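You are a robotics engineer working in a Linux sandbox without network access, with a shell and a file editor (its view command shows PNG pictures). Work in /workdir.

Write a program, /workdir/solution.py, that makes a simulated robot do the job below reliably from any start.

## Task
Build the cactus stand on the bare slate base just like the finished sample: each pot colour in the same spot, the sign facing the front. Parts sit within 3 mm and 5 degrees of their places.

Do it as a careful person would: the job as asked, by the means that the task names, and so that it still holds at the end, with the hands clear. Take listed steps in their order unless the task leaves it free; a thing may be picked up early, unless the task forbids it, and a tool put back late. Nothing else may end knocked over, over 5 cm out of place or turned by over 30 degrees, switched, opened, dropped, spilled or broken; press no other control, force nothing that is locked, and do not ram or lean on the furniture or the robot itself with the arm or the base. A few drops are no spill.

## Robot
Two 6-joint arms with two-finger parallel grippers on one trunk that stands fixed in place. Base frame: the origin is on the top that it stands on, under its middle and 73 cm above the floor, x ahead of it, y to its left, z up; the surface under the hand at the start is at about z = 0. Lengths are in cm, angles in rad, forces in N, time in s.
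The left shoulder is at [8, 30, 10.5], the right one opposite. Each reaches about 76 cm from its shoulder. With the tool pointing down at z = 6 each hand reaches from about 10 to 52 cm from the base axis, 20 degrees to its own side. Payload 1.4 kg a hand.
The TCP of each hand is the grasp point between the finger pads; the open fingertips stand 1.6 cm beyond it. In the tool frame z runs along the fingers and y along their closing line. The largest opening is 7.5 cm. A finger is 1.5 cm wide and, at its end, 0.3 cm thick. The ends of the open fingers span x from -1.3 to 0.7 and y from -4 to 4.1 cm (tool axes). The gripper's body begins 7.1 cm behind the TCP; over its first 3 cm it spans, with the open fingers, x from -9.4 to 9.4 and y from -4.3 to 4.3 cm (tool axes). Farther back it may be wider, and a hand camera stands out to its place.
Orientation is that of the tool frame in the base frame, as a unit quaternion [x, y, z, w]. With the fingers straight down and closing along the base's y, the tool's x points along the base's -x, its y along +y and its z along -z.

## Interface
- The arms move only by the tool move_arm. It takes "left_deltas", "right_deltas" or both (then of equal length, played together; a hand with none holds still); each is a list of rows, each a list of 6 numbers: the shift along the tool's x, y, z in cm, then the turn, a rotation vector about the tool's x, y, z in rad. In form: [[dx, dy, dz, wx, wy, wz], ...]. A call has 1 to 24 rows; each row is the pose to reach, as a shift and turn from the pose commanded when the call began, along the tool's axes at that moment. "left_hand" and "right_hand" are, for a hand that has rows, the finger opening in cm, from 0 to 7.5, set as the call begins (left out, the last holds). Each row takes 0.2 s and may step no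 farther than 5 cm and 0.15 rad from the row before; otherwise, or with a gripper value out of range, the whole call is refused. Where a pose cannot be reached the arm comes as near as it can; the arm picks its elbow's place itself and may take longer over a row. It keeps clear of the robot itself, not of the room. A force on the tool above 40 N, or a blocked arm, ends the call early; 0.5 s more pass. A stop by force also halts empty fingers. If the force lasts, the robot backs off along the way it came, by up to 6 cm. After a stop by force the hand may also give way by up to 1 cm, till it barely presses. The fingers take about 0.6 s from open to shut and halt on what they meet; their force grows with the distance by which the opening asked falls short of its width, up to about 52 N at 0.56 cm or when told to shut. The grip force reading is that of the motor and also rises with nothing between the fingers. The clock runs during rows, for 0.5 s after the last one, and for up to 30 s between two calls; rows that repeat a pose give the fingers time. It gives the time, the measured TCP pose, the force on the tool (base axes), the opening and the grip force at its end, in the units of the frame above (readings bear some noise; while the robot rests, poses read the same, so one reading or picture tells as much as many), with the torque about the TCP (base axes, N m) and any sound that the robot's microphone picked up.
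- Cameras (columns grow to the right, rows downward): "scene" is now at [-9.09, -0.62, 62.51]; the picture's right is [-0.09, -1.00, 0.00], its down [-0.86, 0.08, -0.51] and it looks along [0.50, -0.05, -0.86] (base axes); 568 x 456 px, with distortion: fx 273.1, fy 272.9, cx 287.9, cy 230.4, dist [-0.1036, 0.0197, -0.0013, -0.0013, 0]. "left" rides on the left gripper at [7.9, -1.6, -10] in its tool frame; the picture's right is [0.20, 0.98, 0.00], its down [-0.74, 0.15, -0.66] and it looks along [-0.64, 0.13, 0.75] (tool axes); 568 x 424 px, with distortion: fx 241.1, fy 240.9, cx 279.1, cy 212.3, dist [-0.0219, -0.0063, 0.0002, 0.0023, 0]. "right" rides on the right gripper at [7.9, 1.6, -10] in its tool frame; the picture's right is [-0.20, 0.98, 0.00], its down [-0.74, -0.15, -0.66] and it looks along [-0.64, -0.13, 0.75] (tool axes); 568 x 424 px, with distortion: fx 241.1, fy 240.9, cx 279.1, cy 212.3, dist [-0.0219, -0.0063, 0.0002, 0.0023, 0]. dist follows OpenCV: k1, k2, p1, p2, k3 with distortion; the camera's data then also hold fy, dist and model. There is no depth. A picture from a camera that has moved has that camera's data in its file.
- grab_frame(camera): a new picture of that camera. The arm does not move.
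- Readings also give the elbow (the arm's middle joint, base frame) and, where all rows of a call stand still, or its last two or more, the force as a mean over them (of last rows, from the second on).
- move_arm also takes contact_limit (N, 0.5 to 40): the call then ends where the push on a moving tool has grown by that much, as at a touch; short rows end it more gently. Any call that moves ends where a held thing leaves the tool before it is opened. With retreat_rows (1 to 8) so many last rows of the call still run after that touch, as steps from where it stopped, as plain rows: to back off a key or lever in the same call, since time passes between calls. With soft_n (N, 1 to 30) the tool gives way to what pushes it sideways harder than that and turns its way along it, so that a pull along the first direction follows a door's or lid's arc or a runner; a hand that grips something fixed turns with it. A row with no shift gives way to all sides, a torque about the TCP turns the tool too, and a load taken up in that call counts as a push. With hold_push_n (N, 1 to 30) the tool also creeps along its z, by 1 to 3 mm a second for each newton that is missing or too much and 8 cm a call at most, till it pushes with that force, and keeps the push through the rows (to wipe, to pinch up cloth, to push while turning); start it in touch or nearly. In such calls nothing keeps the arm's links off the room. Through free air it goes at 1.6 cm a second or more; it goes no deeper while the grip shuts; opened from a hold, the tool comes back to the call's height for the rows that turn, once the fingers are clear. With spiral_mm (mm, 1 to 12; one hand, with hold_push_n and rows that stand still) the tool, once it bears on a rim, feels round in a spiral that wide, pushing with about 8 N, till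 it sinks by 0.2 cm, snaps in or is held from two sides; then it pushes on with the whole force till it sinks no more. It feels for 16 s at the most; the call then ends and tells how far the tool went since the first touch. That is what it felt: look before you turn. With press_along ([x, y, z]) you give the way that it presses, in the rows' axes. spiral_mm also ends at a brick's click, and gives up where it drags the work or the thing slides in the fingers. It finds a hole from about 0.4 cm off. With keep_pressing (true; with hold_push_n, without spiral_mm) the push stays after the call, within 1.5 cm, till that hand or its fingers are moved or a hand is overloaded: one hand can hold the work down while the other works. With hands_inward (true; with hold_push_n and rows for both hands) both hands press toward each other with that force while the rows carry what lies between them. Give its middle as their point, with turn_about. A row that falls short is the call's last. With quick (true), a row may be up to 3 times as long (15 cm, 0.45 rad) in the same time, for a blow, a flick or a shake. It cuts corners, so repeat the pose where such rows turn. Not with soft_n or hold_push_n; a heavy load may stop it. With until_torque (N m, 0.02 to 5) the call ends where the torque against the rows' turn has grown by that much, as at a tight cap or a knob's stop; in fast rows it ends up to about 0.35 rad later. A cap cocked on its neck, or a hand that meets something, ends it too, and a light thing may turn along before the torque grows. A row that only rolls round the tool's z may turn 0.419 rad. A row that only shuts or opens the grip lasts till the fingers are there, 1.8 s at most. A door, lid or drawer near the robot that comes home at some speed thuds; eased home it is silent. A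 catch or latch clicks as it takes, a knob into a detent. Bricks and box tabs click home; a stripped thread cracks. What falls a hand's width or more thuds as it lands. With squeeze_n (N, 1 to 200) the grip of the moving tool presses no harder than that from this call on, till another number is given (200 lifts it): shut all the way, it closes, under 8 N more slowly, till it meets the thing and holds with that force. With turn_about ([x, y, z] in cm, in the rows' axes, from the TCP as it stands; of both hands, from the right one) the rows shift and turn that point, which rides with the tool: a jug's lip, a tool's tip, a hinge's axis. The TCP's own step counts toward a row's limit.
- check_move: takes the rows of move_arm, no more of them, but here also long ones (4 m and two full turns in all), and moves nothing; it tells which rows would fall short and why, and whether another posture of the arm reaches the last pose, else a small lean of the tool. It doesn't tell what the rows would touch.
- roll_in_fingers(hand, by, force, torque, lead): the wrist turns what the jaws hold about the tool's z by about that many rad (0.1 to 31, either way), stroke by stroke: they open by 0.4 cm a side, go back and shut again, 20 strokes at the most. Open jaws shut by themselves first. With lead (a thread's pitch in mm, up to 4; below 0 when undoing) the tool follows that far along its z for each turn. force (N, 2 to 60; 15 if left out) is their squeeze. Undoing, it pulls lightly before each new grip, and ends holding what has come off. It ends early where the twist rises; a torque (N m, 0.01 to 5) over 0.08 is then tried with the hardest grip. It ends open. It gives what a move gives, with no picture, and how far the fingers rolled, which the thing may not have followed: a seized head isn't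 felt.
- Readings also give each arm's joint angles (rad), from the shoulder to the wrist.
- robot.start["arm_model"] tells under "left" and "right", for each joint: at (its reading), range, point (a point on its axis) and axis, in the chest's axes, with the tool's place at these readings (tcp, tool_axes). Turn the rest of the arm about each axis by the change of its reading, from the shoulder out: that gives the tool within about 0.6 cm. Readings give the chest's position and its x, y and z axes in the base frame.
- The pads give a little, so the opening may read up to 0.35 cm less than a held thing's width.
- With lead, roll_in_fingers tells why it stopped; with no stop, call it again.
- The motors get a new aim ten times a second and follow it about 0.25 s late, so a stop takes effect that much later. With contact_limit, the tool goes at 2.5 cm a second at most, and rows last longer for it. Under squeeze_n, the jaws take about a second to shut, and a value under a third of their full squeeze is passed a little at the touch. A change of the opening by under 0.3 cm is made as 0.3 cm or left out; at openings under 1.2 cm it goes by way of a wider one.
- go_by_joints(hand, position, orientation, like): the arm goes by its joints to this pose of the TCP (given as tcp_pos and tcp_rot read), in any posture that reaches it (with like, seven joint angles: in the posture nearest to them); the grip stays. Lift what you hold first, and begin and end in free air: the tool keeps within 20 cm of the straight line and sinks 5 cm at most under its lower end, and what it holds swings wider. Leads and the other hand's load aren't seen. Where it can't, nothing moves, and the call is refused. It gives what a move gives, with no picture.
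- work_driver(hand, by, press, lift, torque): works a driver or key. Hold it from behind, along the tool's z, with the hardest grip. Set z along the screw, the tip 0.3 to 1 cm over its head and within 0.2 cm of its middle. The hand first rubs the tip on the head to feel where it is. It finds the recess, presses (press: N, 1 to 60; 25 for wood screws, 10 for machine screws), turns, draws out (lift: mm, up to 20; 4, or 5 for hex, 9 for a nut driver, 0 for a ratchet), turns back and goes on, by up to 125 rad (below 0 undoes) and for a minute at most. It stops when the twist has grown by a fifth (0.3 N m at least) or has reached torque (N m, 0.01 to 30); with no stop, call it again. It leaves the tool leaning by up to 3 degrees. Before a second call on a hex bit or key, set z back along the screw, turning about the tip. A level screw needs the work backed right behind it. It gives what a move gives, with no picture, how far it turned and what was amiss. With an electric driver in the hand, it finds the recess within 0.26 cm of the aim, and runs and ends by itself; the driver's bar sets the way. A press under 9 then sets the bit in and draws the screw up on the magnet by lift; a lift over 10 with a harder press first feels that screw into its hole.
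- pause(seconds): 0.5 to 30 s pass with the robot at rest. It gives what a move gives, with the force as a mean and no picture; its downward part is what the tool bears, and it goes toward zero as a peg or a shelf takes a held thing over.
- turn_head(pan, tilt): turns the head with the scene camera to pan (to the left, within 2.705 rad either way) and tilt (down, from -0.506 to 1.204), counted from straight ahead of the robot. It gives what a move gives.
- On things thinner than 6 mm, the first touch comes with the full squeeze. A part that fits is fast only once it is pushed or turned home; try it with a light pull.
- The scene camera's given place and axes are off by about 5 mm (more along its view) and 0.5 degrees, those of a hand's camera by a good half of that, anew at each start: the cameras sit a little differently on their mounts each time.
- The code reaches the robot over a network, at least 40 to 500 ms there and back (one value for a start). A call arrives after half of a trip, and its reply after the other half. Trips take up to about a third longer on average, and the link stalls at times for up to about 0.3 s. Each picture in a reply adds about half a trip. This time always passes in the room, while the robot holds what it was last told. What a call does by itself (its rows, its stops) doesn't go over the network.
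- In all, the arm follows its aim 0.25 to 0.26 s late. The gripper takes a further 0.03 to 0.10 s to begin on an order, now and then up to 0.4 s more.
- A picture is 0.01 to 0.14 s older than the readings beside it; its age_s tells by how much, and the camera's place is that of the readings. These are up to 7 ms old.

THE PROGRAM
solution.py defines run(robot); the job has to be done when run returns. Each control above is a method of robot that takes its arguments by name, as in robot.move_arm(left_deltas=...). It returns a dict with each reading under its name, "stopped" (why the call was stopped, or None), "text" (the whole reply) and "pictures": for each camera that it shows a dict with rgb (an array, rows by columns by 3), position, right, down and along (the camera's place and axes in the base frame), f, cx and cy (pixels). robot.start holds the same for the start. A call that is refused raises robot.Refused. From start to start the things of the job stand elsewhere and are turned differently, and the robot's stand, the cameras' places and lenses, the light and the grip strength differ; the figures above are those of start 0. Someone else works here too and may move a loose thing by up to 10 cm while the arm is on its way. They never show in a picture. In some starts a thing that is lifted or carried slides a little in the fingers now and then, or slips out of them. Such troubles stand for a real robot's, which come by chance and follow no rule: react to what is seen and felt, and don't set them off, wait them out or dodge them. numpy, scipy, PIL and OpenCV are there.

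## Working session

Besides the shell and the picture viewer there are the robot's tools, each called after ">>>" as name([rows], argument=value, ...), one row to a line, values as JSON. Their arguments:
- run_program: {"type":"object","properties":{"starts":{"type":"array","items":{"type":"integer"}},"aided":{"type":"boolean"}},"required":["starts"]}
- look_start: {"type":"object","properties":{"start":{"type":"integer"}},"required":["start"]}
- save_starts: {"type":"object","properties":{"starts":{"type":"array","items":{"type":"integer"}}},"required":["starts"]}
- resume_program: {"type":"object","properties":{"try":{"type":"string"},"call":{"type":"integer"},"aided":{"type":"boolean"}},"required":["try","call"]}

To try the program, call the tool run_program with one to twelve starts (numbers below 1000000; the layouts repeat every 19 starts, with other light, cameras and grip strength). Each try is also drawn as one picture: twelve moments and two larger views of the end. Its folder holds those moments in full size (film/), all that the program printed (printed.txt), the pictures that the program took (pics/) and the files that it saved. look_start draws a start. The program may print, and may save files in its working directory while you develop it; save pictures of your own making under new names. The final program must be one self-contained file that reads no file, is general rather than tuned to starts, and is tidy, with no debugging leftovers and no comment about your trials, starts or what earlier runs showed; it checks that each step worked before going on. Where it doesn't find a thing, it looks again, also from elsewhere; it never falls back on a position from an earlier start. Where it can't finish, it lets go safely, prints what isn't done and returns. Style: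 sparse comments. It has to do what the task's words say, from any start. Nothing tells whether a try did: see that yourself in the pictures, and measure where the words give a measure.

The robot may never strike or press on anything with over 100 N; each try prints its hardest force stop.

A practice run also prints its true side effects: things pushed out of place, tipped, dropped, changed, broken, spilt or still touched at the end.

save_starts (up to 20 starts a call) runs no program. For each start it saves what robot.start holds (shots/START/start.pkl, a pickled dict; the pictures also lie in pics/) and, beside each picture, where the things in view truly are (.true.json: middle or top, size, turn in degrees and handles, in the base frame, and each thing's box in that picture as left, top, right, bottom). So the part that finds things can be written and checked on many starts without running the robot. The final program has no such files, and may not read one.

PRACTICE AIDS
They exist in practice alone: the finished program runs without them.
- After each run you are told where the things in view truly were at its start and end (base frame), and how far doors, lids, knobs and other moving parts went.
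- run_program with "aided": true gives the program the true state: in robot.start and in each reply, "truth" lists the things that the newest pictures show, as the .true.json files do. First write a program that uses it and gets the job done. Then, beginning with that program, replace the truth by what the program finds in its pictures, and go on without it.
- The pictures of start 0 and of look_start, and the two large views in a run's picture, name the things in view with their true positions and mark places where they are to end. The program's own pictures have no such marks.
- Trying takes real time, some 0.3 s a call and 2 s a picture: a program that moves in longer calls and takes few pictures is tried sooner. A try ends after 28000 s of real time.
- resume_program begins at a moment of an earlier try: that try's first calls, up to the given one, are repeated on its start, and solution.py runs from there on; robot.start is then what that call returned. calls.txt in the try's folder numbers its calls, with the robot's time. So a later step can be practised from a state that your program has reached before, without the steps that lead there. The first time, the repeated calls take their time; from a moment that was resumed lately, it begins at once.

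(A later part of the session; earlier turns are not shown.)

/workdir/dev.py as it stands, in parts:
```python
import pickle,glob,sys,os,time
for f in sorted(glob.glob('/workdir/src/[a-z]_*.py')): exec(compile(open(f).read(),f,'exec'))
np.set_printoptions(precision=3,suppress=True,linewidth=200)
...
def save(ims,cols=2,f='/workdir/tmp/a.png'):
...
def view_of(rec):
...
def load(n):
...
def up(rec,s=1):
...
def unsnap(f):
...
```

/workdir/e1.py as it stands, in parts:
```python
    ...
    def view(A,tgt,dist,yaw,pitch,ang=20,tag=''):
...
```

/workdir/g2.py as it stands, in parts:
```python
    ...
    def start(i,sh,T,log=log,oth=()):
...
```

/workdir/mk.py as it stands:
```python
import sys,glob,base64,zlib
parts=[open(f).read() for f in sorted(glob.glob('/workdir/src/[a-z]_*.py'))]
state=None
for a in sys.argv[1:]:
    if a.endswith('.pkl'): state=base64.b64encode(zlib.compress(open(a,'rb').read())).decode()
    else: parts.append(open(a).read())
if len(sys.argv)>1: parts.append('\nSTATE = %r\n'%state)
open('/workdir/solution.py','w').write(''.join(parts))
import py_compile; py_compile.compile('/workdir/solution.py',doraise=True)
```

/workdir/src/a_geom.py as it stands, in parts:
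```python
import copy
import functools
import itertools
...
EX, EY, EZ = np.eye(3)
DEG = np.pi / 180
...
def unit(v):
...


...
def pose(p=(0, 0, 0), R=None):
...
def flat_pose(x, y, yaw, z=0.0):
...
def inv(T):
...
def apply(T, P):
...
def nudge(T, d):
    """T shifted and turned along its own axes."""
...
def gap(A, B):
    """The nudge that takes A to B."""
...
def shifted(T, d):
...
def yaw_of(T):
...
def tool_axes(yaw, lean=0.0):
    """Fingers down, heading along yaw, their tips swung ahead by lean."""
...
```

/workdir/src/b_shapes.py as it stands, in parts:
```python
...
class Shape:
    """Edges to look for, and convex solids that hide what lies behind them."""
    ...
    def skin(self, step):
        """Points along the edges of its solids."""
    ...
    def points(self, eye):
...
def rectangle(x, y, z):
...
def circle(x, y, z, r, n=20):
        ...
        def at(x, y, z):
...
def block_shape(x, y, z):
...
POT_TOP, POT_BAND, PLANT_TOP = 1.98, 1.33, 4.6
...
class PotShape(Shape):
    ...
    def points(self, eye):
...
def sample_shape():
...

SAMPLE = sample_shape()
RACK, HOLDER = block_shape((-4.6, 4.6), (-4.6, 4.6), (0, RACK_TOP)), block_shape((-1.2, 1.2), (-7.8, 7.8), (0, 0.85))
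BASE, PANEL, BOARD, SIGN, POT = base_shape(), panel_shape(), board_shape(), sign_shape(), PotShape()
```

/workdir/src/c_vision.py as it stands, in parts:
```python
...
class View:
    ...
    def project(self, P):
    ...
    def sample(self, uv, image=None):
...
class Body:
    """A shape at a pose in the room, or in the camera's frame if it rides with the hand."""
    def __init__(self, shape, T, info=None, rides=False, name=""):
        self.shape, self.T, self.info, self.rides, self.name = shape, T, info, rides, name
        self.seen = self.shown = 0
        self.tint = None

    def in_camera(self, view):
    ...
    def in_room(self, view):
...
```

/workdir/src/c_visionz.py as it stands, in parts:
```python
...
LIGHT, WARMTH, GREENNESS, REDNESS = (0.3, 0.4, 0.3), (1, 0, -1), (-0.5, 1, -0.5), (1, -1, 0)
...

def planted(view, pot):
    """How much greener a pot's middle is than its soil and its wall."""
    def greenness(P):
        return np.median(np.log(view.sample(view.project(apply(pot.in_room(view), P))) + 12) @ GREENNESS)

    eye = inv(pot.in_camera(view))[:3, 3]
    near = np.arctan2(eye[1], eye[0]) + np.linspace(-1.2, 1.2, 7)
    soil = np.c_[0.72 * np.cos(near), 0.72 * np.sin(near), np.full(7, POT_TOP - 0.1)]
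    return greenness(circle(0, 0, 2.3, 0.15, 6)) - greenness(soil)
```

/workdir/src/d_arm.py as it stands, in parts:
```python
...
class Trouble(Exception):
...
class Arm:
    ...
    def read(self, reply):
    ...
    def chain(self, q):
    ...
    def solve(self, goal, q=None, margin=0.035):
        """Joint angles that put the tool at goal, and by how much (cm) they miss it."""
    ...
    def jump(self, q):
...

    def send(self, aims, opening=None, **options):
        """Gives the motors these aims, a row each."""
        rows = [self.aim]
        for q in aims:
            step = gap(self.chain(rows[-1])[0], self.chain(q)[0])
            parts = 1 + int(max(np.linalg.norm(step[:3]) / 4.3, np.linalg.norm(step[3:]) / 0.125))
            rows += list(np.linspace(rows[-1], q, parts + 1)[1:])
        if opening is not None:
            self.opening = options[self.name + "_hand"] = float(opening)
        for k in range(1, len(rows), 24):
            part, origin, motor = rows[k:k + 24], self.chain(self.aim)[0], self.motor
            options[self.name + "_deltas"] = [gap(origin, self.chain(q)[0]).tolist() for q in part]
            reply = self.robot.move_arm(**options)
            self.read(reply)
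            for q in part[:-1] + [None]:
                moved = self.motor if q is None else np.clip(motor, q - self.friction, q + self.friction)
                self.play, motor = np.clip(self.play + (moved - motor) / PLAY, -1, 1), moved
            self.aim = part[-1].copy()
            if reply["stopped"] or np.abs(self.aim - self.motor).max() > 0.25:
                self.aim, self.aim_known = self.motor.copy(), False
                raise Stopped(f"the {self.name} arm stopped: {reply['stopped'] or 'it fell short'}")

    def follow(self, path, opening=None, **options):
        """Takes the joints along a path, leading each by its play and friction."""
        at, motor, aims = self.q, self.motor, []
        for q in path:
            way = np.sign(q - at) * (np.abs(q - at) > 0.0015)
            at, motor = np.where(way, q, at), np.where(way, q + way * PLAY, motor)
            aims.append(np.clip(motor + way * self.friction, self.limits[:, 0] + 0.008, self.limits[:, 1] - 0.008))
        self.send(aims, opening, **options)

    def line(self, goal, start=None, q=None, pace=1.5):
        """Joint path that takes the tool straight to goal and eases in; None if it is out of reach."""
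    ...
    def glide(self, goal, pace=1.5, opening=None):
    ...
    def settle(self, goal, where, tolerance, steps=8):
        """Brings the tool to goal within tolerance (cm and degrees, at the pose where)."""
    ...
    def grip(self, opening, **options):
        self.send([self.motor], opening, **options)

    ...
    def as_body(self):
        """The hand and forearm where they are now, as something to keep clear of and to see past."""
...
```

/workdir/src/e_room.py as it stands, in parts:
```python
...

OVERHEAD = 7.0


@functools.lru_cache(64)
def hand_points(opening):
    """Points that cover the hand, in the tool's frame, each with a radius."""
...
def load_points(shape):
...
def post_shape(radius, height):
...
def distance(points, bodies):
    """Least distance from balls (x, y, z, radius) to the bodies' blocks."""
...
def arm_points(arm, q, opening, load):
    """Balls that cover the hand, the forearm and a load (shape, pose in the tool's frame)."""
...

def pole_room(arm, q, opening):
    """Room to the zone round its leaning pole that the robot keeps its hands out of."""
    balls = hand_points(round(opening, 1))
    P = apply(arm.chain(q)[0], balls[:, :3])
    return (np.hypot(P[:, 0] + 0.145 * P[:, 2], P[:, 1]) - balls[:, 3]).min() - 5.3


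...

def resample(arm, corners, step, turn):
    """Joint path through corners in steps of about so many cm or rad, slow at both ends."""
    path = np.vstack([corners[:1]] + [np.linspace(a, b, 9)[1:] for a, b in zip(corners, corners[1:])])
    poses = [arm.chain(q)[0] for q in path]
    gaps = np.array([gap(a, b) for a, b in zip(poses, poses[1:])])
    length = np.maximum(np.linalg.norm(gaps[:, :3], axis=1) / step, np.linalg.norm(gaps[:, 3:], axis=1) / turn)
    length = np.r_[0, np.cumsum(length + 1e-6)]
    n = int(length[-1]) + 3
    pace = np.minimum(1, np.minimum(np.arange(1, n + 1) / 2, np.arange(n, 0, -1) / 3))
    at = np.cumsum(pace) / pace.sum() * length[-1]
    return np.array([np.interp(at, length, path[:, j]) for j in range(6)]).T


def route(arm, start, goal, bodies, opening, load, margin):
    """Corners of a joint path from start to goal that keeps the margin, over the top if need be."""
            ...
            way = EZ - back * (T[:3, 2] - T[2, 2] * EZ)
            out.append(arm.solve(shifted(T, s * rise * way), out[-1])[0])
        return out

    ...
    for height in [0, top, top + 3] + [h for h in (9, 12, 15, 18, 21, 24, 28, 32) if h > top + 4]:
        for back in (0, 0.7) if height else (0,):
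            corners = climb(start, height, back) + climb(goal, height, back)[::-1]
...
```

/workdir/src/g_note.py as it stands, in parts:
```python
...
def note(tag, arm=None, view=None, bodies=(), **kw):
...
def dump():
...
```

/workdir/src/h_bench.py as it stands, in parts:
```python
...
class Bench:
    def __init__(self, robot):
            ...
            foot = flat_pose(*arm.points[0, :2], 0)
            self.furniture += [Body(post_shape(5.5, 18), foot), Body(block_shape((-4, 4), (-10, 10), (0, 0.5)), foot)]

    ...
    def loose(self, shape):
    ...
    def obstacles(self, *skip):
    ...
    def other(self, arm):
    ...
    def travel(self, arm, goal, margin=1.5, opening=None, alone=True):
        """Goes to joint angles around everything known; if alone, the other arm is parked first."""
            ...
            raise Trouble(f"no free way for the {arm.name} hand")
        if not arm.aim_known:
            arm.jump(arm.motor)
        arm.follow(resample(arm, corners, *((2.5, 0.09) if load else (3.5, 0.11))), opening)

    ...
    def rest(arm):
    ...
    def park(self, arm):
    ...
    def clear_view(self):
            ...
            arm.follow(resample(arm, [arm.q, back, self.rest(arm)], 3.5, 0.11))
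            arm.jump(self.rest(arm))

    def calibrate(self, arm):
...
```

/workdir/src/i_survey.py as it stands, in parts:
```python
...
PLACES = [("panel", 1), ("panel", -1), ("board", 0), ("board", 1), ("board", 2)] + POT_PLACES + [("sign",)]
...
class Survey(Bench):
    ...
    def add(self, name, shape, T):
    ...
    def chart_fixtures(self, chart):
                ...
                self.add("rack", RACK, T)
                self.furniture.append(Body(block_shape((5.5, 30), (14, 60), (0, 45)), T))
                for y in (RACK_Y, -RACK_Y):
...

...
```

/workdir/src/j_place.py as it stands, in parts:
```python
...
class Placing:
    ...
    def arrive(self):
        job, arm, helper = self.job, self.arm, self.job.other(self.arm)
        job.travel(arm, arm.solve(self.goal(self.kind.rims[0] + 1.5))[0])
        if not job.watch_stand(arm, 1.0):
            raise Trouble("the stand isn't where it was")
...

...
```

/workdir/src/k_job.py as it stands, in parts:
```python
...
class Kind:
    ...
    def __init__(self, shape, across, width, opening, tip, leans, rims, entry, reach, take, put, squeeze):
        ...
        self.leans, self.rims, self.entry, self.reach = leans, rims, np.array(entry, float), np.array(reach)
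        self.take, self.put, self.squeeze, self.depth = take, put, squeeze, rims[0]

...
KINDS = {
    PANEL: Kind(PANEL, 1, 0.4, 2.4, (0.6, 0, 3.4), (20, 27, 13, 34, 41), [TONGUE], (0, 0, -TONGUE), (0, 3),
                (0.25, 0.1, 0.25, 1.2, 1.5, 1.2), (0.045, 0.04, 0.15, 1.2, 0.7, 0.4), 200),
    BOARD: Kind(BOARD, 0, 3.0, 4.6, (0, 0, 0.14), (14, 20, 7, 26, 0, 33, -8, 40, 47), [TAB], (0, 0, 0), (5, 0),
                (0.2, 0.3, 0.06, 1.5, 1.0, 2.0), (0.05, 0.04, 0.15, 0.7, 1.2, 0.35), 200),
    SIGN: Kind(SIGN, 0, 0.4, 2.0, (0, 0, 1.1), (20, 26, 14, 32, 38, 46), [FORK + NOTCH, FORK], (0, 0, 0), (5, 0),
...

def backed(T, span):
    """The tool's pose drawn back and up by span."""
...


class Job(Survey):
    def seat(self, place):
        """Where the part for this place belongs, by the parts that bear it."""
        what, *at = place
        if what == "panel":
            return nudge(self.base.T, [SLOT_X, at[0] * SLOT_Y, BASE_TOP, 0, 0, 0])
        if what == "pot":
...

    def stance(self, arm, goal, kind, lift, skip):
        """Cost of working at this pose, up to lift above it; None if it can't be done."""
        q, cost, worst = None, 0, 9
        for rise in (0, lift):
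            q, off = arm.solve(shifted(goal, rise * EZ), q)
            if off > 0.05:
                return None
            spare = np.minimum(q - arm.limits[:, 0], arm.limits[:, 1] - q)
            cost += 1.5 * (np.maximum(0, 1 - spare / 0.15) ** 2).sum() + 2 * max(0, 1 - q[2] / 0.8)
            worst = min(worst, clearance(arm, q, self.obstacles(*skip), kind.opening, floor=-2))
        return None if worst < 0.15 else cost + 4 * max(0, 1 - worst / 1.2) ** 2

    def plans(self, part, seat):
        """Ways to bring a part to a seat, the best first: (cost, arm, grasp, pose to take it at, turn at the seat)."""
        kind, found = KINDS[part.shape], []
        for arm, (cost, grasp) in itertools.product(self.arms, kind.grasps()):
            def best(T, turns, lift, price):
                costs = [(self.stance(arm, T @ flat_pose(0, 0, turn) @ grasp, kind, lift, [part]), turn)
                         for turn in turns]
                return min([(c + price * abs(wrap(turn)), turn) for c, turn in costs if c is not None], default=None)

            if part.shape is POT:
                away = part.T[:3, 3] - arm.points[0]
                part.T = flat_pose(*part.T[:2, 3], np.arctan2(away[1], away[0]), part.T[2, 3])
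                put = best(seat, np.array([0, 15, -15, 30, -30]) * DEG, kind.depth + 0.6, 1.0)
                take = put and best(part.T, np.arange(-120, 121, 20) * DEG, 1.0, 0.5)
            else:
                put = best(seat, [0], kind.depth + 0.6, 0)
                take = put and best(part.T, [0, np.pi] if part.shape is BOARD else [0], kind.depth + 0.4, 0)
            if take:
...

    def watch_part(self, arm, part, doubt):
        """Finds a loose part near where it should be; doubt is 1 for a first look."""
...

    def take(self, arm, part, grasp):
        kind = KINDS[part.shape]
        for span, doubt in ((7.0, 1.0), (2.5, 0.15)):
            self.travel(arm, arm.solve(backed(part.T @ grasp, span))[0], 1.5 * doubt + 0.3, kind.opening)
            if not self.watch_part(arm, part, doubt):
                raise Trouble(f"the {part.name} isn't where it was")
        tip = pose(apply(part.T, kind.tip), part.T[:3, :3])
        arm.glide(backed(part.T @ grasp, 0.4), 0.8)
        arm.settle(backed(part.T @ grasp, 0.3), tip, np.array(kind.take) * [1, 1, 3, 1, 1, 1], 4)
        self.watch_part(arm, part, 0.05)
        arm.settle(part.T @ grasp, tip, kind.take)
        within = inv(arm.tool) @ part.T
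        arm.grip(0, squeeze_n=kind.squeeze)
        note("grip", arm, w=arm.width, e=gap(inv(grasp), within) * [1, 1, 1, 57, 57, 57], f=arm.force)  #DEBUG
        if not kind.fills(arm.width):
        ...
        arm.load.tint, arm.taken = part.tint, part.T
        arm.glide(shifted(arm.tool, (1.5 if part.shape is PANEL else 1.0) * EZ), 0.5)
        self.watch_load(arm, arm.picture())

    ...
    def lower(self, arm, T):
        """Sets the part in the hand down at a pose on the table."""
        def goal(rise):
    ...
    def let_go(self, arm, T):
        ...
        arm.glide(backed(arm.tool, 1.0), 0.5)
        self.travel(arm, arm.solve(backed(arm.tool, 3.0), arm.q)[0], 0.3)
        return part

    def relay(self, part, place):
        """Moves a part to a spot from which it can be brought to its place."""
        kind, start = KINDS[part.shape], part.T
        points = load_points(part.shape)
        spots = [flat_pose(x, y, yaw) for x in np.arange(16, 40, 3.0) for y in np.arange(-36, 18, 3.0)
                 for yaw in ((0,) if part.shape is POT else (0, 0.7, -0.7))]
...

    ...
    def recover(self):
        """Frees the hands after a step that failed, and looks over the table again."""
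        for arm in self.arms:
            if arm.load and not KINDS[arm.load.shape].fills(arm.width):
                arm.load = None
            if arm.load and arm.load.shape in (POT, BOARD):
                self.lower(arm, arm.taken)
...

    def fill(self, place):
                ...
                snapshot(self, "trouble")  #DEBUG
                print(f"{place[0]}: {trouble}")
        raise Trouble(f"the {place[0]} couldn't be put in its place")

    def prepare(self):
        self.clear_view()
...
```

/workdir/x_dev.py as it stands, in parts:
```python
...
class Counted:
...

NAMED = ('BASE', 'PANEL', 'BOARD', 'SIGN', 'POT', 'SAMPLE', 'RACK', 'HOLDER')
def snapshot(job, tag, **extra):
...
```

```bash
cd /workdir && cat > ed.py <<'E'
def sub(f,a,b):
    f='/workdir/src/'+f+'.py'; s=open(f).read(); assert s.count(a)==1,(f,s.count(a),a); open(f,'w').write(s.replace(a,b))
def cut(f,a,z,b):
    "replace from the start of a up to (not including) z"
    f='/workdir/src/'+f+'.py'; s=open(f).read(); assert s.count(a)==1,(f,s.count(a),a); i=s.index(a); j=s.index(z,i+1) if z else len(s); open(f,'w').write(s[:i]+b+s[j:])
E
cp -r src src_025 && python - <<'E'
from ed import *
cut('c_visionz','def planted',None,'''def planted(view, pot):
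    """How much greener a pot's middle is than its soil."""
    def redness(P):
        return np.median(np.log(view.sample(view.project(apply(pot.in_room(view), P))) + 12) @ REDNESS)

    eye = inv(pot.in_camera(view))[:3, 3]
    near = np.arctan2(eye[1], eye[0]) + np.linspace(-1.2, 1.2, 7)
    soil = np.c_[0.72 * np.cos(near), 0.72 * np.sin(near), np.full(7, POT_TOP - 0.1)]
    return redness(soil) - redness(circle(0, 0, 2.3, 0.15, 6))
''')
sub('d_arm','''        rows = [self.aim]
''','''        if not self.aim_known:
            with contextlib.suppress(self.robot.Refused):
                self.jump(self.motor)
        rows = [self.aim]
''')
sub('a_geom','import copy\n','import contextlib\nimport copy\n')
sub('d_arm','''if reply["stopped"] or np.abs(self.aim - self.motor).max() > 0.25:''','''if reply["stopped"] or "out of reach" in reply["text"] or np.abs(self.aim - self.motor).max() > 0.25:
                note("STOP", self, text=str(reply["stopped"]) + str([l for l in reply["text"].split("\\n") if "reach" in l]), lag=self.aim - self.motor)  #DEBUG''')
sub('d_arm','''        self.send([self.motor], opening, **options)''','''        self.send([self.motor] * (3 if opening else 8), opening, **options)''')
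cut('e_room','def pole_room','def resample','''def own_room(arm, q, opening):
    """Room to the zones round its leaning pole, its upper arm and its feet that the robot keeps a hand out of."""
    balls = hand_points(round(opening, 1))
    T, _, joints = arm.chain(q)
    P, upper = apply(T, balls[:, :3]), joints[2] - joints[1]
    along = np.clip((P - joints[1]) @ upper / (upper @ upper), 0, 1)
    foot = np.abs(np.c_[P[:, 0], np.abs(P[:, 1]), P[:, 2]] - np.abs(joints[0]) * [1, 1, 0]) - [3, 9, 0]
    return (np.min([np.hypot(P[:, 0] + 0.145 * P[:, 2], P[:, 1]) - 5.4,
                    np.linalg.norm(P - joints[1] - along[:, None] * upper, axis=1) - 5.1,
                    np.linalg.norm(np.maximum(foot, 0), axis=1) - 5.4], 0) - balls[:, 3]).min()


def clearance(arm, q, bodies, opening, load=None, floor=0.0):
    balls = arm_points(arm, q, opening, load)
    return min(distance(balls, bodies), (balls[:, 2] - balls[:, 3]).min() - floor, 3 * own_room(arm, q, opening))


''')
sub('e_room',"for back in (0, 0.7) if height else (0,):","for back in (0, 0.7, -0.8) if height else (0,):")
sub('h_bench','''        if not arm.aim_known:
            arm.jump(arm.motor)
''','')
sub('h_bench',"Body(post_shape(5.5, 18), foot), Body(block_shape((-4, 4), (-10, 10), (0, 0.5)), foot)]","Body(post_shape(4.5, 16), foot)]")
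sub('h_bench','''        for arm in self.arms:
            foot = flat_pose(*arm.points[0, :2], 0)
            self.furniture += [Body(post_shape(4.5, 16), foot)]
''','''        self.furniture += [Body(post_shape(4.5, 16), flat_pose(*arm.points[0, :2], 0)) for arm in self.arms]
''')
sub('h_bench','''            arm.jump(self.rest(arm))
''','')
cut('k_job','    def stance','    def plans','''    def stance(self, arm, goal, kind, lift, skip):
        """Cost of working at this pose, up to lift above it; None if it can't be done."""
        q, worst = None, 9
        cost = 2.5 * sum(a is arm and np.linalg.norm(gap(goal, T) * [1, 1, 1, 8, 8, 8]) < 1.5 for a, T in self.failed)
        for rise in (0, lift):
            q, off = arm.solve(shifted(goal, rise * EZ), q)
            if off > 0.05:
                return None
            spare = np.minimum(q - arm.limits[:, 0], arm.limits[:, 1] - q)
            cost += 1.5 * (np.maximum(0, 1 - spare / 0.15) ** 2).sum() + 2 * max(0, 1 - q[2] / 0.8)
            cost += max(0, 1 - own_room(arm, q, kind.opening) / 2.5) ** 2
            worst = min(worst, clearance(arm, q, self.obstacles(*skip), kind.opening, floor=-2))
        return None if worst < 0.15 else cost + 4 * max(0, 1 - worst / kind.room) ** 2

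    def stand_off(self, arm, goal, span, opening):
        """Joint angles that put the hand about span away from a pose, with room round it."""
        found = []
        for rank, (part, back) in enumerate(itertools.product((1, 0.7, 0.45), (1, 0, -0.6))):
            q, off = arm.solve(backed(goal, part * span, back))
            if off < 0.25 * span:
                room = clearance(arm, q, self.obstacles(), opening)
                found.append((min(room, 0.1 * span) - 0.02 * rank, q))
        room, q = max(found, key=lambda f: f[0], default=(-1, None))
        if room < -0.1:
            raise Trouble(f"no room for the {arm.name} hand")
        return q

''')
cut('k_job','def backed','class Job','''def backed(T, span, back=1.0):
    """The tool's pose drawn up and back by span."""
    return shifted(T, span * unit(EZ - back * (T[:3, 2] - T[2, 2] * EZ) / (1 - T[2, 2])))


''')
sub('k_job','''class Job(Survey):
''','''class Job(Survey):
    def __init__(self, robot):
        super().__init__(robot)
        self.failed, self.attempt, self.workplace = [], None, None

''')
sub('k_job',"self.take, self.put, self.squeeze, self.depth = take, put, squeeze, rims[0]","self.take, self.put, self.squeeze, self.lift = take, put, squeeze, rims[0] + 0.6\n        self.room = 0.7 if shape is POT else 1.2")
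sub('k_job',"np.array([0, 15, -15, 30, -30]) * DEG, kind.depth + 0.6, 1.0)","np.array([0, 15, -15, 30, -30]) * DEG, kind.lift, 1.0)")
sub('k_job',"np.arange(-120, 121, 20) * DEG, 1.0, 0.5)","np.arange(-120, 121, 20) * DEG, kind.lift, 0.5)")
sub('k_job',"best(seat, [0], kind.depth + 0.6, 0)","best(seat, [0], kind.lift, 0)")
sub('k_job',"else [0], kind.depth + 0.4, 0)","else [0], kind.lift, 0)")
cut('k_job','    def take(','        within = inv','''    def take(self, arm, part, grasp):
        kind, self.attempt = KINDS[part.shape], (arm, part.T @ grasp)
        for span, doubt in ((7.0, 1.0), (2.5, 0.15)):
            self.travel(arm, self.stand_off(arm, part.T @ grasp, span, kind.opening), 1.5 * doubt + 0.3, kind.opening)
            if not self.watch_part(arm, part, doubt):
                part.tint, part.missed = None, part.missed + 1
                raise Trouble(f"the {part.name} isn't where it was")
        tip = pose(apply(part.T, kind.tip), part.T[:3, :3])
        arm.glide(backed(part.T @ grasp, 0.4), 0.8)
        arm.settle(backed(part.T @ grasp, 0.3), tip, np.array(kind.take) * [1, 1, 3, 1, 1, 1], 4)
        self.watch_part(arm, part, 0.05)
        if arm.settle(part.T @ grasp, tip, kind.take) > 3.5:
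            raise Trouble(f"the fingers don't get round the {part.name}")
''')
sub('k_job',"arm.glide(shifted(arm.tool, (1.5 if part.shape is PANEL else 1.0) * EZ), 0.5)","arm.glide(shifted(arm.tool, kind.lift * EZ), 0.5)")
sub('k_job',"self.travel(arm, arm.solve(backed(arm.tool, 3.0), arm.q)[0], 0.3)","self.travel(arm, self.stand_off(arm, arm.tool, 3.0, arm.width), 0.3)")
sub('c_vision',"self.seen = self.shown = 0","self.seen = self.shown = self.missed = 0")
sub('k_job','''                print(f"{place[0]}: {trouble}")
''','''                print(f"{place[0]}: {trouble}")
                self.failed += [self.attempt] * bool(self.attempt)
                self.attempt = None
''')
sub('j_place','''        job.travel(arm, arm.solve(self.goal(self.kind.rims[0] + 1.5))[0])
''','''        job.attempt = (arm, self.goal(0))
        job.travel(arm, arm.solve(self.goal(self.kind.rims[0] + 1.5))[0])
''')
E
cat > p1.py <<'E'
exec(open('/workdir/dev.py').read())
import json
class R:
    def __init__(s,k):
        s.start=pickle.load(open(f'/workdir/shots/{k}/start.pkl','rb')); s.truth=json.load(open(f'/workdir/shots/{k}/pics/000_scene.true.json'))['things']
def world(k):
    B=Job(R(k)); ps=[]
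    for t in B.robot.truth:
        if 'yaw' not in t: continue
        x,y,z=t['centre']; n=t['name']; T=flat_pose(x,y,(t['yaw']+90)*DEG)
        if 'bare slate' in n: B.add('base',BASE,T)
        elif 'side panel' in n: ps.append(T); B.add('panel',PANEL,shifted(T,1.35*EZ))
        elif 'shelf board' in n: B.add('board',BOARD,T)
        elif 'shop sign' in n: B.add('sign',SIGN,shifted(T,.3*EZ)); B.add('holder',HOLDER,T)
        elif 'potted' in n: B.add('pot',POT,T).tint=n
        elif 'sample' in n.lower() and t['size'][2]>10: B.add('sample',SAMPLE,T)
    T=pose((ps[0][:3,3]+ps[1][:3,3])/2); B.add('rack',RACK,T); B.furniture.append(Body(block_shape((5.5,30),(14,60),(0,45)),T))
    for A in B.arms: A.motor=B.rest(A); A.width=7.5
    return B
if __name__=='__main__':
  for k in map(int,sys.argv[1:]):
    B=world(k); t=time.time(); out=[]
    for place in PLACES:
        parts={'panel':lambda:[max(B.loose(PANEL),key=lambda b:b.T[1,3])],'board':lambda:B.loose(BOARD),'pot':lambda:B.loose(POT)[:1],'sign':lambda:B.loose(SIGN)}[place[0]]()
        if not parts: continue
        ps=[(B.plans(p,B.seat(place))[:1],p) for p in parts]; ok=[(a[0],p) for a,p in ps if a]
        if ok:
            (c,arm,g,at,turn),p=max(ok,key=lambda a:a[0][0]); s='%s%s %.1f/%d'%(place[0][:2],arm.name[0],c,round(np.arccos(-g[2,2])/DEG))+'!'*(len(ps)-len(ok))
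            try:
                op=KINDS[p.shape].opening; p.T=at; q1=B.stand_off(arm,at@g,7,op); q2=B.stand_off(arm,at@g,2.5,op); bodies=B.obstacles()+[B.other(arm).as_body()]
                if route(arm,B.rest(arm),q1,bodies,7.5,None,1.8) is None: s+=' R1'
                if route(arm,q1,q2,bodies,op,None,.5) is None: s+=' R2'
                bodies.remove(p); K=KINDS[p.shape]
                q3=arm.solve(shifted(at@g,K.lift*EZ))[0]; q4=arm.solve(B.seat(place)@flat_pose(0,0,turn,K.rims[0]+1.5)@g)[0]
                if route(arm,q3,q4,bodies,K.width,(p.shape,inv(g)),1.5) is None: s+=' R3'
            except Trouble: s+=' NOROOM'
            if c>3 or s[-1] not in '0123456789' or 'R' in s: out.append(s+str(p.T[:2,3].round()))
        else: p=parts[0]; out.append(place[0][:2]+' NONE '+str(p.T[:2,3].round()))
        p.T=B.seat(place); B.built[place]=p
    print(k,round(time.time()-t),'|'.join(out),flush=True)
E
export OMP_NUM_THREADS=1 OPENBLAS_NUM_THREADS=1; (python p1.py 0 1 2 3 4 5 6 7 8 9 > tmp/p1a.txt 2>&1 &  python p1.py 10 11 12 13 14 15 16 17 18 > tmp/p1b.txt 2>&1; wait); cat tmp/p1a.txt tmp/p1b.txt
```

```text
0 31 
1 35 
2 37 po NONE [ 16. -28.]
3 33 po NONE [ 16. -26.]
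4 45 
5 34 po NONE [ 13. -21.]
6 37 bol 3.8/14[44. 14.]
7 37 bol 3.2/14[45. 14.]
8 30 po NONE [ 12. -20.]
9 30 bol 4.2/14[ 14. -15.]
10 37 
11 30 po NONE [ 14. -27.]
12 37 
13 28 bor 0.6/14![10.  2.]|bor 0.3/20![31.  6.]|bo NONE [59.  6.]
14 35 po NONE [ 14. -28.]
15 33 po NONE [ 12. -20.]
16 34 pol 3.0/29[ 13. -17.]
17 30 po NONE [ 16. -26.]
18 30 po NONE [ 14. -20.]
```

```bash
cd /workdir && ls runs/025_start21/film | head -20; python - <<'E'
import cv2,numpy as np,glob
a=cv2.imread('runs/025_start21/film.png'); print(a.shape)
fs=sorted(glob.glob('runs/025_start21/film/*'))
b=[cv2.imread(f) for f in fs[:1]+fs[3:4]]; print([x.shape for x in b])
from dev import *
L=load('025_start21')
ims=[up(L[171],1.3),cv2.resize(L[0]['rgb'],None,fx=1.3,fy=1.3)]
save(ims,2)
E
```

```text
00_0s.png
01_63s.png
02_105s.png
03_181s.png
04_295s.png
05_417s.png
06_576s.png
07_755s.png
08_940s.png
09_1156s.png
10_1292s.png
11_1366s.png
(1000, 1280, 3)
[(400, 640, 3), (400, 640, 3)]
```

View /workdir/tmp/a.png

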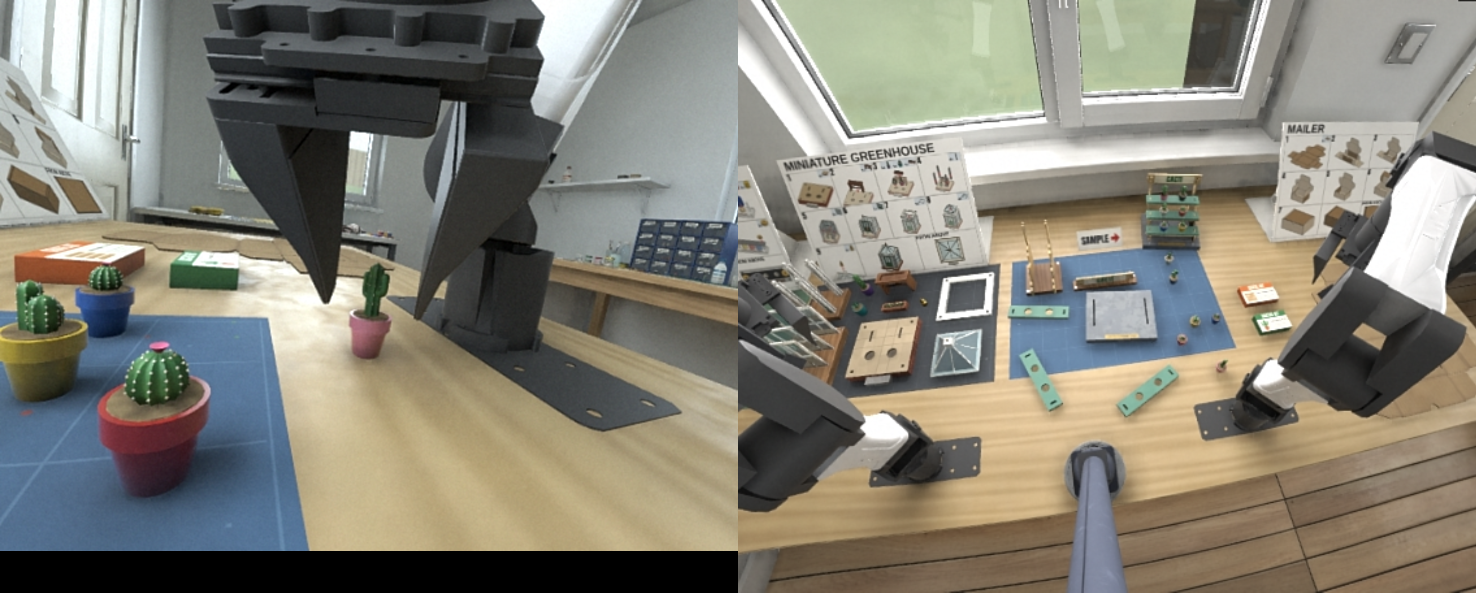

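```bash
cd /workdir && cat > p4.py <<'E'
from dev import *
B,OK=pickle.load(open('tmp/probe2.pkl','rb'))
job,_=unsnap('025_start19/snap_201*'); A=job.right; A.errors=np.zeros(24)
def seg(P,a,b):
    t=np.clip((P-a)@(b-a)/((b-a)@(b-a)),0,1); return np.linalg.norm(P-a-t[:,None]*(b-a),axis=1)
hull=ConvexHull(np.vstack([rectangle((-3.6,3.6),(-10,10),0),circle(0,0,6.4,3.6,12)]))
S=Shape((1,1,1)); S.solids=[hull.points]
rng=np.random.default_rng(0); w=rng.dirichlet([.7]*3,300); surf=np.vstack([w@hull.points[f] for f in hull.simplices]+[S.skin(.3)])
from scipy.spatial import cKDTree
K=cKDTree(surf)
balls=hand_points(7.5); cam=(balls[:,3]==2.1); fing=(balls[:,3]==0); tipf=fing&(balls[:,2]>-2); rest=~cam&~tipf
def feats(q):
    T,ax,J=A.chain(q); P,r=apply(T,balls[:,:3]),balls[:,3]
    foot=J[0]*[1,1,0]; out=[]
    for d in (seg(P,J[1],J[2])-r,K.query(P-foot)[0]-r,np.hypot(P[:,0]+.145*P[:,2],P[:,1])-r):
        out+=[d[m].min() for m in (cam,tipf,rest)]
    return out+[(P[:,2]-r).min()]
F=np.array([feats(q) for q in B]); FO=np.array([feats(q) for q in OK])
names=[a+'-'+b for a in ('upper','foot','pole') for b in ('cam','tip','rest')]
th=np.array([5.2,4,6,4.5,3,4,6,5,6.])
for j,n in enumerate(names):
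    others=np.delete(F[:,:9]-th,j,1).min(1)>0
    print(n.ljust(11),'only',np.histogram(F[others,j],np.arange(0,9.1,.5))[0],'ok pct',np.percentile(FO[:,j],[0,.5,2]).round(1))
un=np.flatnonzero((F[:,:9]-th).min(1)>0); print(len(un))
for i in un[:20]:
    T,_,J=A.chain(B[i]); print(B[i].round(2),F[i].round(1),T[:3,3].round(1))
E
python p4.py
```

```text
upper-cam   only [ 0  0  0  0  0  0  1 10 67 58  0  0  0  0  0  0  0  1] ok pct [1.  1.7 2.2]
upper-tip   only [0 0 0 0 0 0 0 0 0 0 0 0 0 0 0 2 0 4] ok pct [4.7 6.  7.5]
upper-rest  only [ 0  0  0  0  0  0  0  0  6 14  0  0  2  1  3  0  0  1] ok pct [2.8 3.7 4.6]
foot-cam    only [0 0 0 5 9 4 3 2 0 0 0 1 0 0 0 0 1 0] ok pct [-1.9 -0.1  1.5]
foot-tip    only [0 0 0 1 2 0 3 2 2 0 0 0 0 0 0 0 0 0] ok pct [1.3 2.7 3.9]
foot-rest   only [0 0 0 0 0 0 0 1 1 0 3 1 1 1 0 0 0 0] ok pct [0.3 2.2 3.5]
pole-cam    only [0 0 0 0 0 0 0 2 1 0 1 0 0 0 0 0 0 1] ok pct [-1.8  1.7  3.7]
pole-tip    only [0 0 0 0 0 0 0 0 0 0 0 1 0 0 0 0 0 0] ok pct [1.9 3.  4.1]
pole-rest   only [ 0  0  1  6 12  9  7 13 15 29 21  5  0  1  0  1  0  0] ok pct [0.9 1.6 2.3]
9
[ 1.46 -0.42  2.38  1.36  2.05  1.93] [14.2  7.7  6.3 12.1  3.5  5.5  8.6 18.1 11.2  5.2] [ 11.5 -16.9   6.9]
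[ 1.58 -0.38  2.39  1.17  1.65 -1.15] [12.9  8.9  7.2 14.2  4.   6.2 24.8 14.7  9.6  4.8] [ 11.1 -15.7   6.4]
[ 1.18 -0.26  2.5   0.42  0.82 -0.92] [15.2 21.8 16.9  8.2 14.1 10.9 19.4  6.   7.   3.3] [ 7.8 -2.7  4.7]
[ 1.69 -0.35  2.35  1.18  1.61 -0.92] [10.6  8.7  7.4 12.7  4.4  6.6 23.3 12.9  7.9  5.2] [  8.4 -15.2   6.9]
[ 1.39 -0.48  2.4   1.28  1.97  1.72] [13.5  7.8  6.3 12.3  3.5  5.5  9.5 17.  12.1  5. ] [ 10.8 -16.5   6.7]
[ 1.   -0.54  2.64  0.8   1.03 -1.13] [ 8.7 13.1  8.7  5.8  4.3  4.5 28.3 15.6 14.   0.8] [ 10.5 -13.4   2.5]
[ 1.19 -0.43  2.41  1.22  1.19 -1.73] [14.2  8.9  7.  13.2  3.5  5.4 26.2 13.8 11.7  4. ] [  9.5 -15.2   5.7]
[ 1.44  0.96  0.87  1.45  1.64 -0.43] [14.7 26.9 16.9 26.6 28.9 29.2 15.3 14.  13.3  0.4] [14.5 10.9  2. ]
[ 1.3  -0.46  2.42  1.19  1.26 -1.61] [13.9  8.7  6.9 13.2  3.4  5.4 25.5 13.5 10.9  4.1] [  9.3 -15.3   5.8]
```

```bash
cd /workdir && python - <<'E'
from ed import *
sub('e_room','''    foot = np.abs(np.c_[P[:, 0], np.abs(P[:, 1]), P[:, 2]] - np.abs(joints[0]) * [1, 1, 0]) - [3, 9, 0]
''','''    foot = (np.c_[P[:, 0], np.abs(P[:, 1]), P[:, 2]] - np.abs(joints[0]) * [1, 1, 0]) @ FOOT[:, :3].T + FOOT[:, 3]
''')
sub('e_room',"np.linalg.norm(np.maximum(foot, 0), axis=1) - 5.4], 0)","foot.max(1) - 2.6], 0)")
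sub('e_room',"axis=1) - 5.1,","axis=1) - 5.0,")
sub('e_room','OVERHEAD = 7.0\n','OVERHEAD = 7.0\nFOOT = ConvexHull(np.vstack([rectangle((-3.6, 3.6), (-10, 10), 0), circle(0, 0, 6.4, 3.6, 8)])).equations\n')
sub('d_arm','''    def send(self, aims, opening=None, **options):
        """Gives the motors these aims, a row each."""''','''    def send(self, aims, opening=None, check=False, **options):
        """Gives the motors these aims, a row each."""''')
sub('d_arm','''            options[self.name + "_deltas"] = [gap(origin, self.chain(q)[0]).tolist() for q in part]
            reply = self.robot.move_arm(**options)
''','''            deltas = {self.name + "_deltas": [gap(origin, self.chain(q)[0]).tolist() for q in part]}
            if check and "would fall short" in self.robot.check_move(**deltas)["text"]:
                note("SHORT", self, text=self.robot.last["text"][:200], first=part[0], last=part[-1])  #DEBUG
                raise Trouble(f"the {self.name} arm would fall short")
            reply = self.robot.move_arm(**deltas, **options)
''')
sub('d_arm','''    def follow(self, path, opening=None, **options):''','''    def follow(self, path, opening=None):''')
sub('d_arm','''        self.send(aims, opening, **options)

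    def line''','''        self.send(aims, opening, check=True)

    def line''')
sub('k_job','''    def relay(self, part, place):
        """Moves a part to a spot from which it can be brought to its place."""
        kind, start = KINDS[part.shape], part.T
        points = load_points(part.shape)
''','''    def relay(self, part, place):
        """Moves a part to a spot from which it can be brought to its place."""
        start, points = part.T, load_points(part.shape)
''')
s=open('p1.py').read()
s=s.replace("""else: p=parts[0]; out.append(place[0][:2]+' NONE '+str(p.T[:2,3].round()))""","""else:
            p=parts[0]; out.append(place[0][:2]+' NONE '+str(p.T[:2,3].round()))
            B.workplace=Delaunay(np.vstack([apply(b.T,b.shape.corners)[:,:2] for b in B.things.values()]))
            B.take=lambda arm,part,grasp: out.append('relay %s lean %d yaw %d own %.1f'%(arm.name,np.arccos(-grasp[2,2])/DEG,yaw_of(part.T)/DEG,own_room(arm,arm.solve(part.T@grasp)[0],3.8)))
            B.lower=lambda arm,T: out.append(str(T[:2,3]))
            try: B.relay(p,place)
            except Trouble as e: out.append(str(e))""")
open('p1.py','w').write(s)
E
export OMP_NUM_THREADS=1 OPENBLAS_NUM_THREADS=1; (python p1.py 2 3 5 8 9 11 > tmp/p1a.txt 2>&1 &  python p1.py 13 14 15 16 17 18 > tmp/p1b.txt 2>&1; wait); cat tmp/p1a.txt tmp/p1b.txt
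```

```text
2 39 pol 3.0/35[ 16. -28.]
3 35 
5 35 pol 6.2/29[ 13. -21.]
8 50 po NONE [ 12. -20.]|no way to take the pot 7
9 30 
11 58 po NONE [ 14. -27.]|no way to take the pot 7
13 33 bor 0.6/14![10.  2.]|bor 0.3/20![31.  6.]|bo NONE [59.  6.]|no way to take the board 3
14 60 po NONE [ 14. -28.]|no way to take the pot 7
15 55 po NONE [ 12. -20.]|no way to take the pot 7
16 26 
17 34 pol 3.3/35[ 16. -26.]
18 32 
```

```bash
cd /workdir && python - <<'E'
import cv2,numpy as np,json
a=cv2.imread('shots/13/pics/000_scene.png'); b=cv2.imread('shots/13/pics/000_left.png')[::-1,::-1]
a=cv2.resize(a[100:330,60:400],None,fx=2.6,fy=2.6,interpolation=cv2.INTER_CUBIC); b=cv2.resize(b,None,fx=a.shape[0]/b.shape[0],fy=a.shape[0]/b.shape[0])
cv2.imwrite('tmp/a.png',np.hstack([a,b[:a.shape[0]]]))
for t in json.load(open('shots/13/pics/000_scene.true.json'))['things']: print(t['name'][:22],t['centre'],t.get('size'),t.get('yaw'))
E
```

```text
bare slate base [30.0, -14.4, 0.8] [15.0, 12.6, 1.6] -92.0
stepped side panel [44.8, 4.5, 7.2] [0.4, 11.0, 13.8] -90.0
stepped side panel [44.8, -0.5, 7.2] [0.4, 11.0, 13.8] -90.0
plant shelf board [59.2, 5.5, 0.4] [13.6, 3.0, 0.8] 117.0
plant shelf board [10.4, 1.8, 0.4] [13.6, 3.0, 0.8] -102.0
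plant shelf board [31.1, 5.9, 0.4] [13.6, 3.0, 0.8] -115.0
red-potted cactus [17.0, -26.0, 1.5] [2.0, 2.0, 3.0] 115.0
pink-potted cactus [17.3, -20.5, 2.3] [2.0, 2.0, 4.6] -64.0
yellow-potted cactus [27.1, -25.0, 1.7] [2.0, 2.0, 3.4] -91.0
blue-potted cactus [29.6, -32.5, 1.5] [2.0, 2.0, 3.0] 41.0
black-potted cactus [33.6, -25.1, 2.3] [2.0, 2.0, 4.6] -70.0
white-potted cactus [31.5, -38.5, 2.0] [2.0, 2.0, 3.9] -29.0
little shop sign [41.5, -12.5, 1.7] [13.6, 0.4, 2.8] -90.0
gold finial [41.6, 30.5, 1.3] [1.2, 1.2, 2.5] 90.0
seedling trough [41.3, 37.3, 1.1] [5.6, 1.8, 2.1] -90.0
little potting table [47.3, 37.3, 2.5] [7.6, 3.0, 5.0] -90.0
```

View /workdir/tmp/a.png

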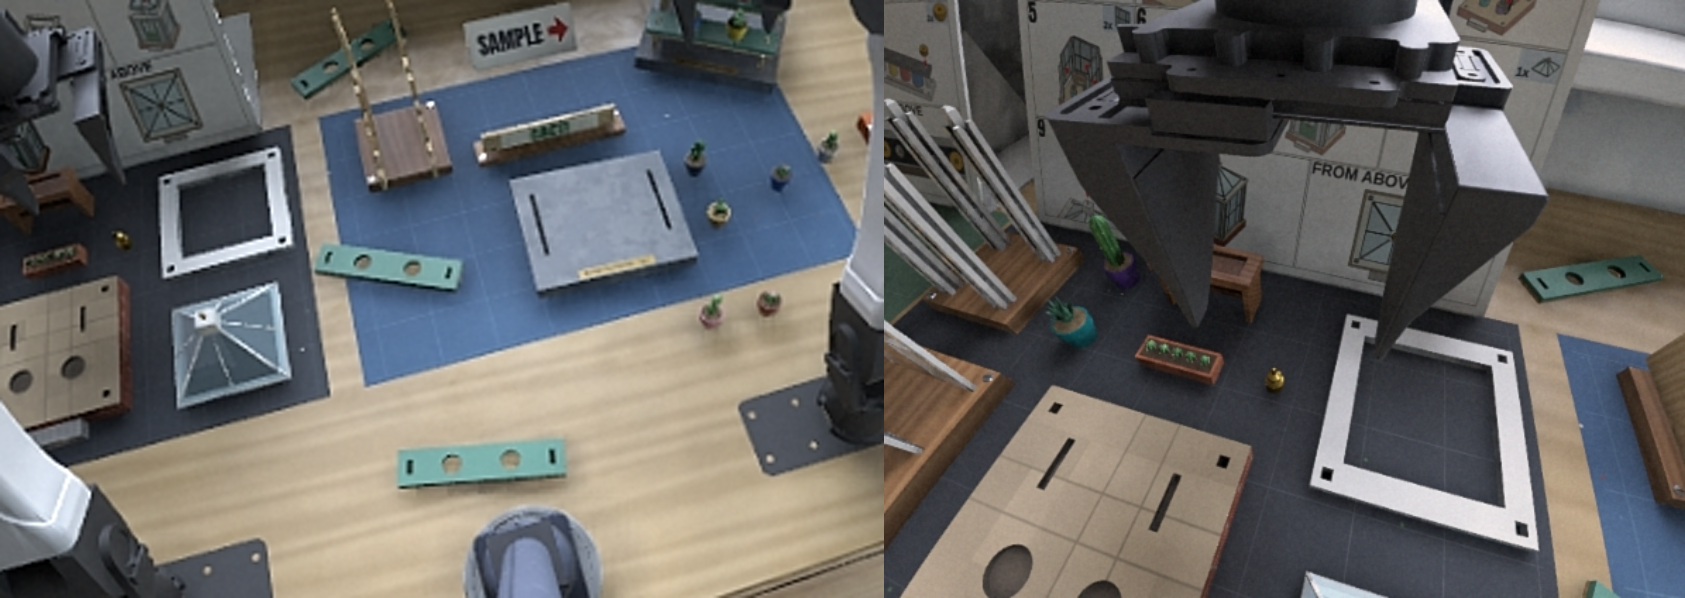

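```bash
cd /workdir && cat > t1.py <<'E'
from dev import *
L=load('025_start21'); v=view_of(L[0]); rack=[b for b in L[0]['bodies'] if b[0]=='rack'][0][1]; print(rack[:3,3])
im=cv2.resize(L[0]['rgb'][80:230,0:400],None,fx=4,fy=4,interpolation=cv2.INTER_CUBIC)
def dot(P,c):
    for p in v.project(apply(rack,P)): cv2.circle(im,tuple(((p+.5-[0,80])*4).astype(int)),2,c,-1)
for x in (5,10,15,20): dot([(x,y,0) for y in range(-25,60,5)],(255,0,0))
for lean,c in ((0.2,(0,0,255)),(0.35,(0,200,0))):
    dot([(6.5+lean*z,14,z) for z in range(0,31,5)],c)
save([im],1)
E
python t1.py
```

```text
[43.25  7.75  0.  ]
```

View /workdir/tmp/a.png

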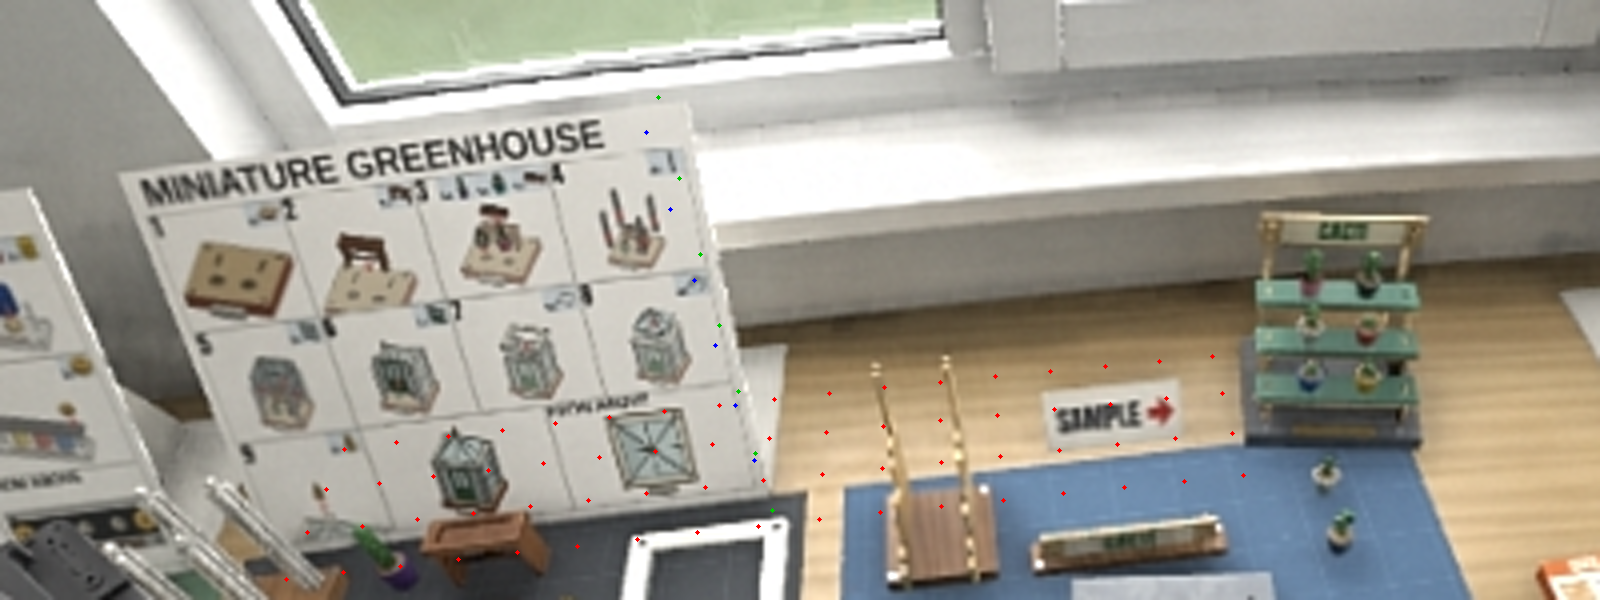

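```bash
cd /workdir && python - <<'E'
from ed import *
sub('i_survey',"Body(block_shape((5.5, 30), (14, 60), (0, 45)), T))","Body(POSTER, nudge(T, [7.5, 13.8, 0, 0, 0.3, 0])))")
sub('b_shapes',"SAMPLE = sample_shape()\n","SAMPLE, POSTER = sample_shape(), block_shape((0, 16), (0, 45), (-2, 31))\n")
s=open('p1.py').read().replace("Body(block_shape((5.5,30),(14,60),(0,45)),T)","Body(POSTER, nudge(T, [7.5, 13.8, 0, 0, 0.3, 0]))"); open('p1.py','w').write(s)
s=open('x_dev.py').read().replace("'HOLDER')","'HOLDER', 'POSTER')"); open('x_dev.py','w').write(s)
E
cat > e11.py <<'E'


def run(robot):
    B = Job(Counted(robot)); B.clear_view()
    out = []
    for A, opening, heads in ((B.right, 3.8, range(-60, 151, 30)), (B.right, 7.5, (0, 60, 120)), (B.left, 3.8, range(-150, -29, 30))):
        B.park(B.other(A))
        A.errors = np.zeros(24)
        q0 = A.solve(pose((30, -18, 22), tool_axes(0.4 if A is B.right else -1, 30 * DEG)))[0]
        A.follow(resample(A, [A.q, q0], 3.5, 0.11), opening); A.jump(q0)
        origin = A.chain(q0)[0]
        for head, lean, y in itertools.product(heads, (0, 14, 29, 42), (-16, -20, -24, -28, -33)):
            qs = []
            for x in np.arange(26, 7, -0.9):
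                q, off = A.solve(pose((x, y, 2.5), tool_axes(head * DEG, lean * DEG)), qs[-1] if qs else None, margin=0.04)
                if off < 0.1: qs.append(q)
                elif qs: break
            if len(qs) < 4: continue
            qs = list(np.linspace(q0, qs[0], 4)[1:-1]) + qs
            try: r = robot.check_move(**{A.name + '_deltas': [gap(origin, A.chain(q)[0]).tolist() for q in qs]})
            except robot.Refused as e: print('refused', e); continue
            out.append((A.name, opening, head, lean, y, np.array(qs), r['text']))
    pickle.dump(out, open('probe.pkl', 'wb'))
    dump()
E
python mk.py x_dev.py e11.py
```

```text
(no output)
```

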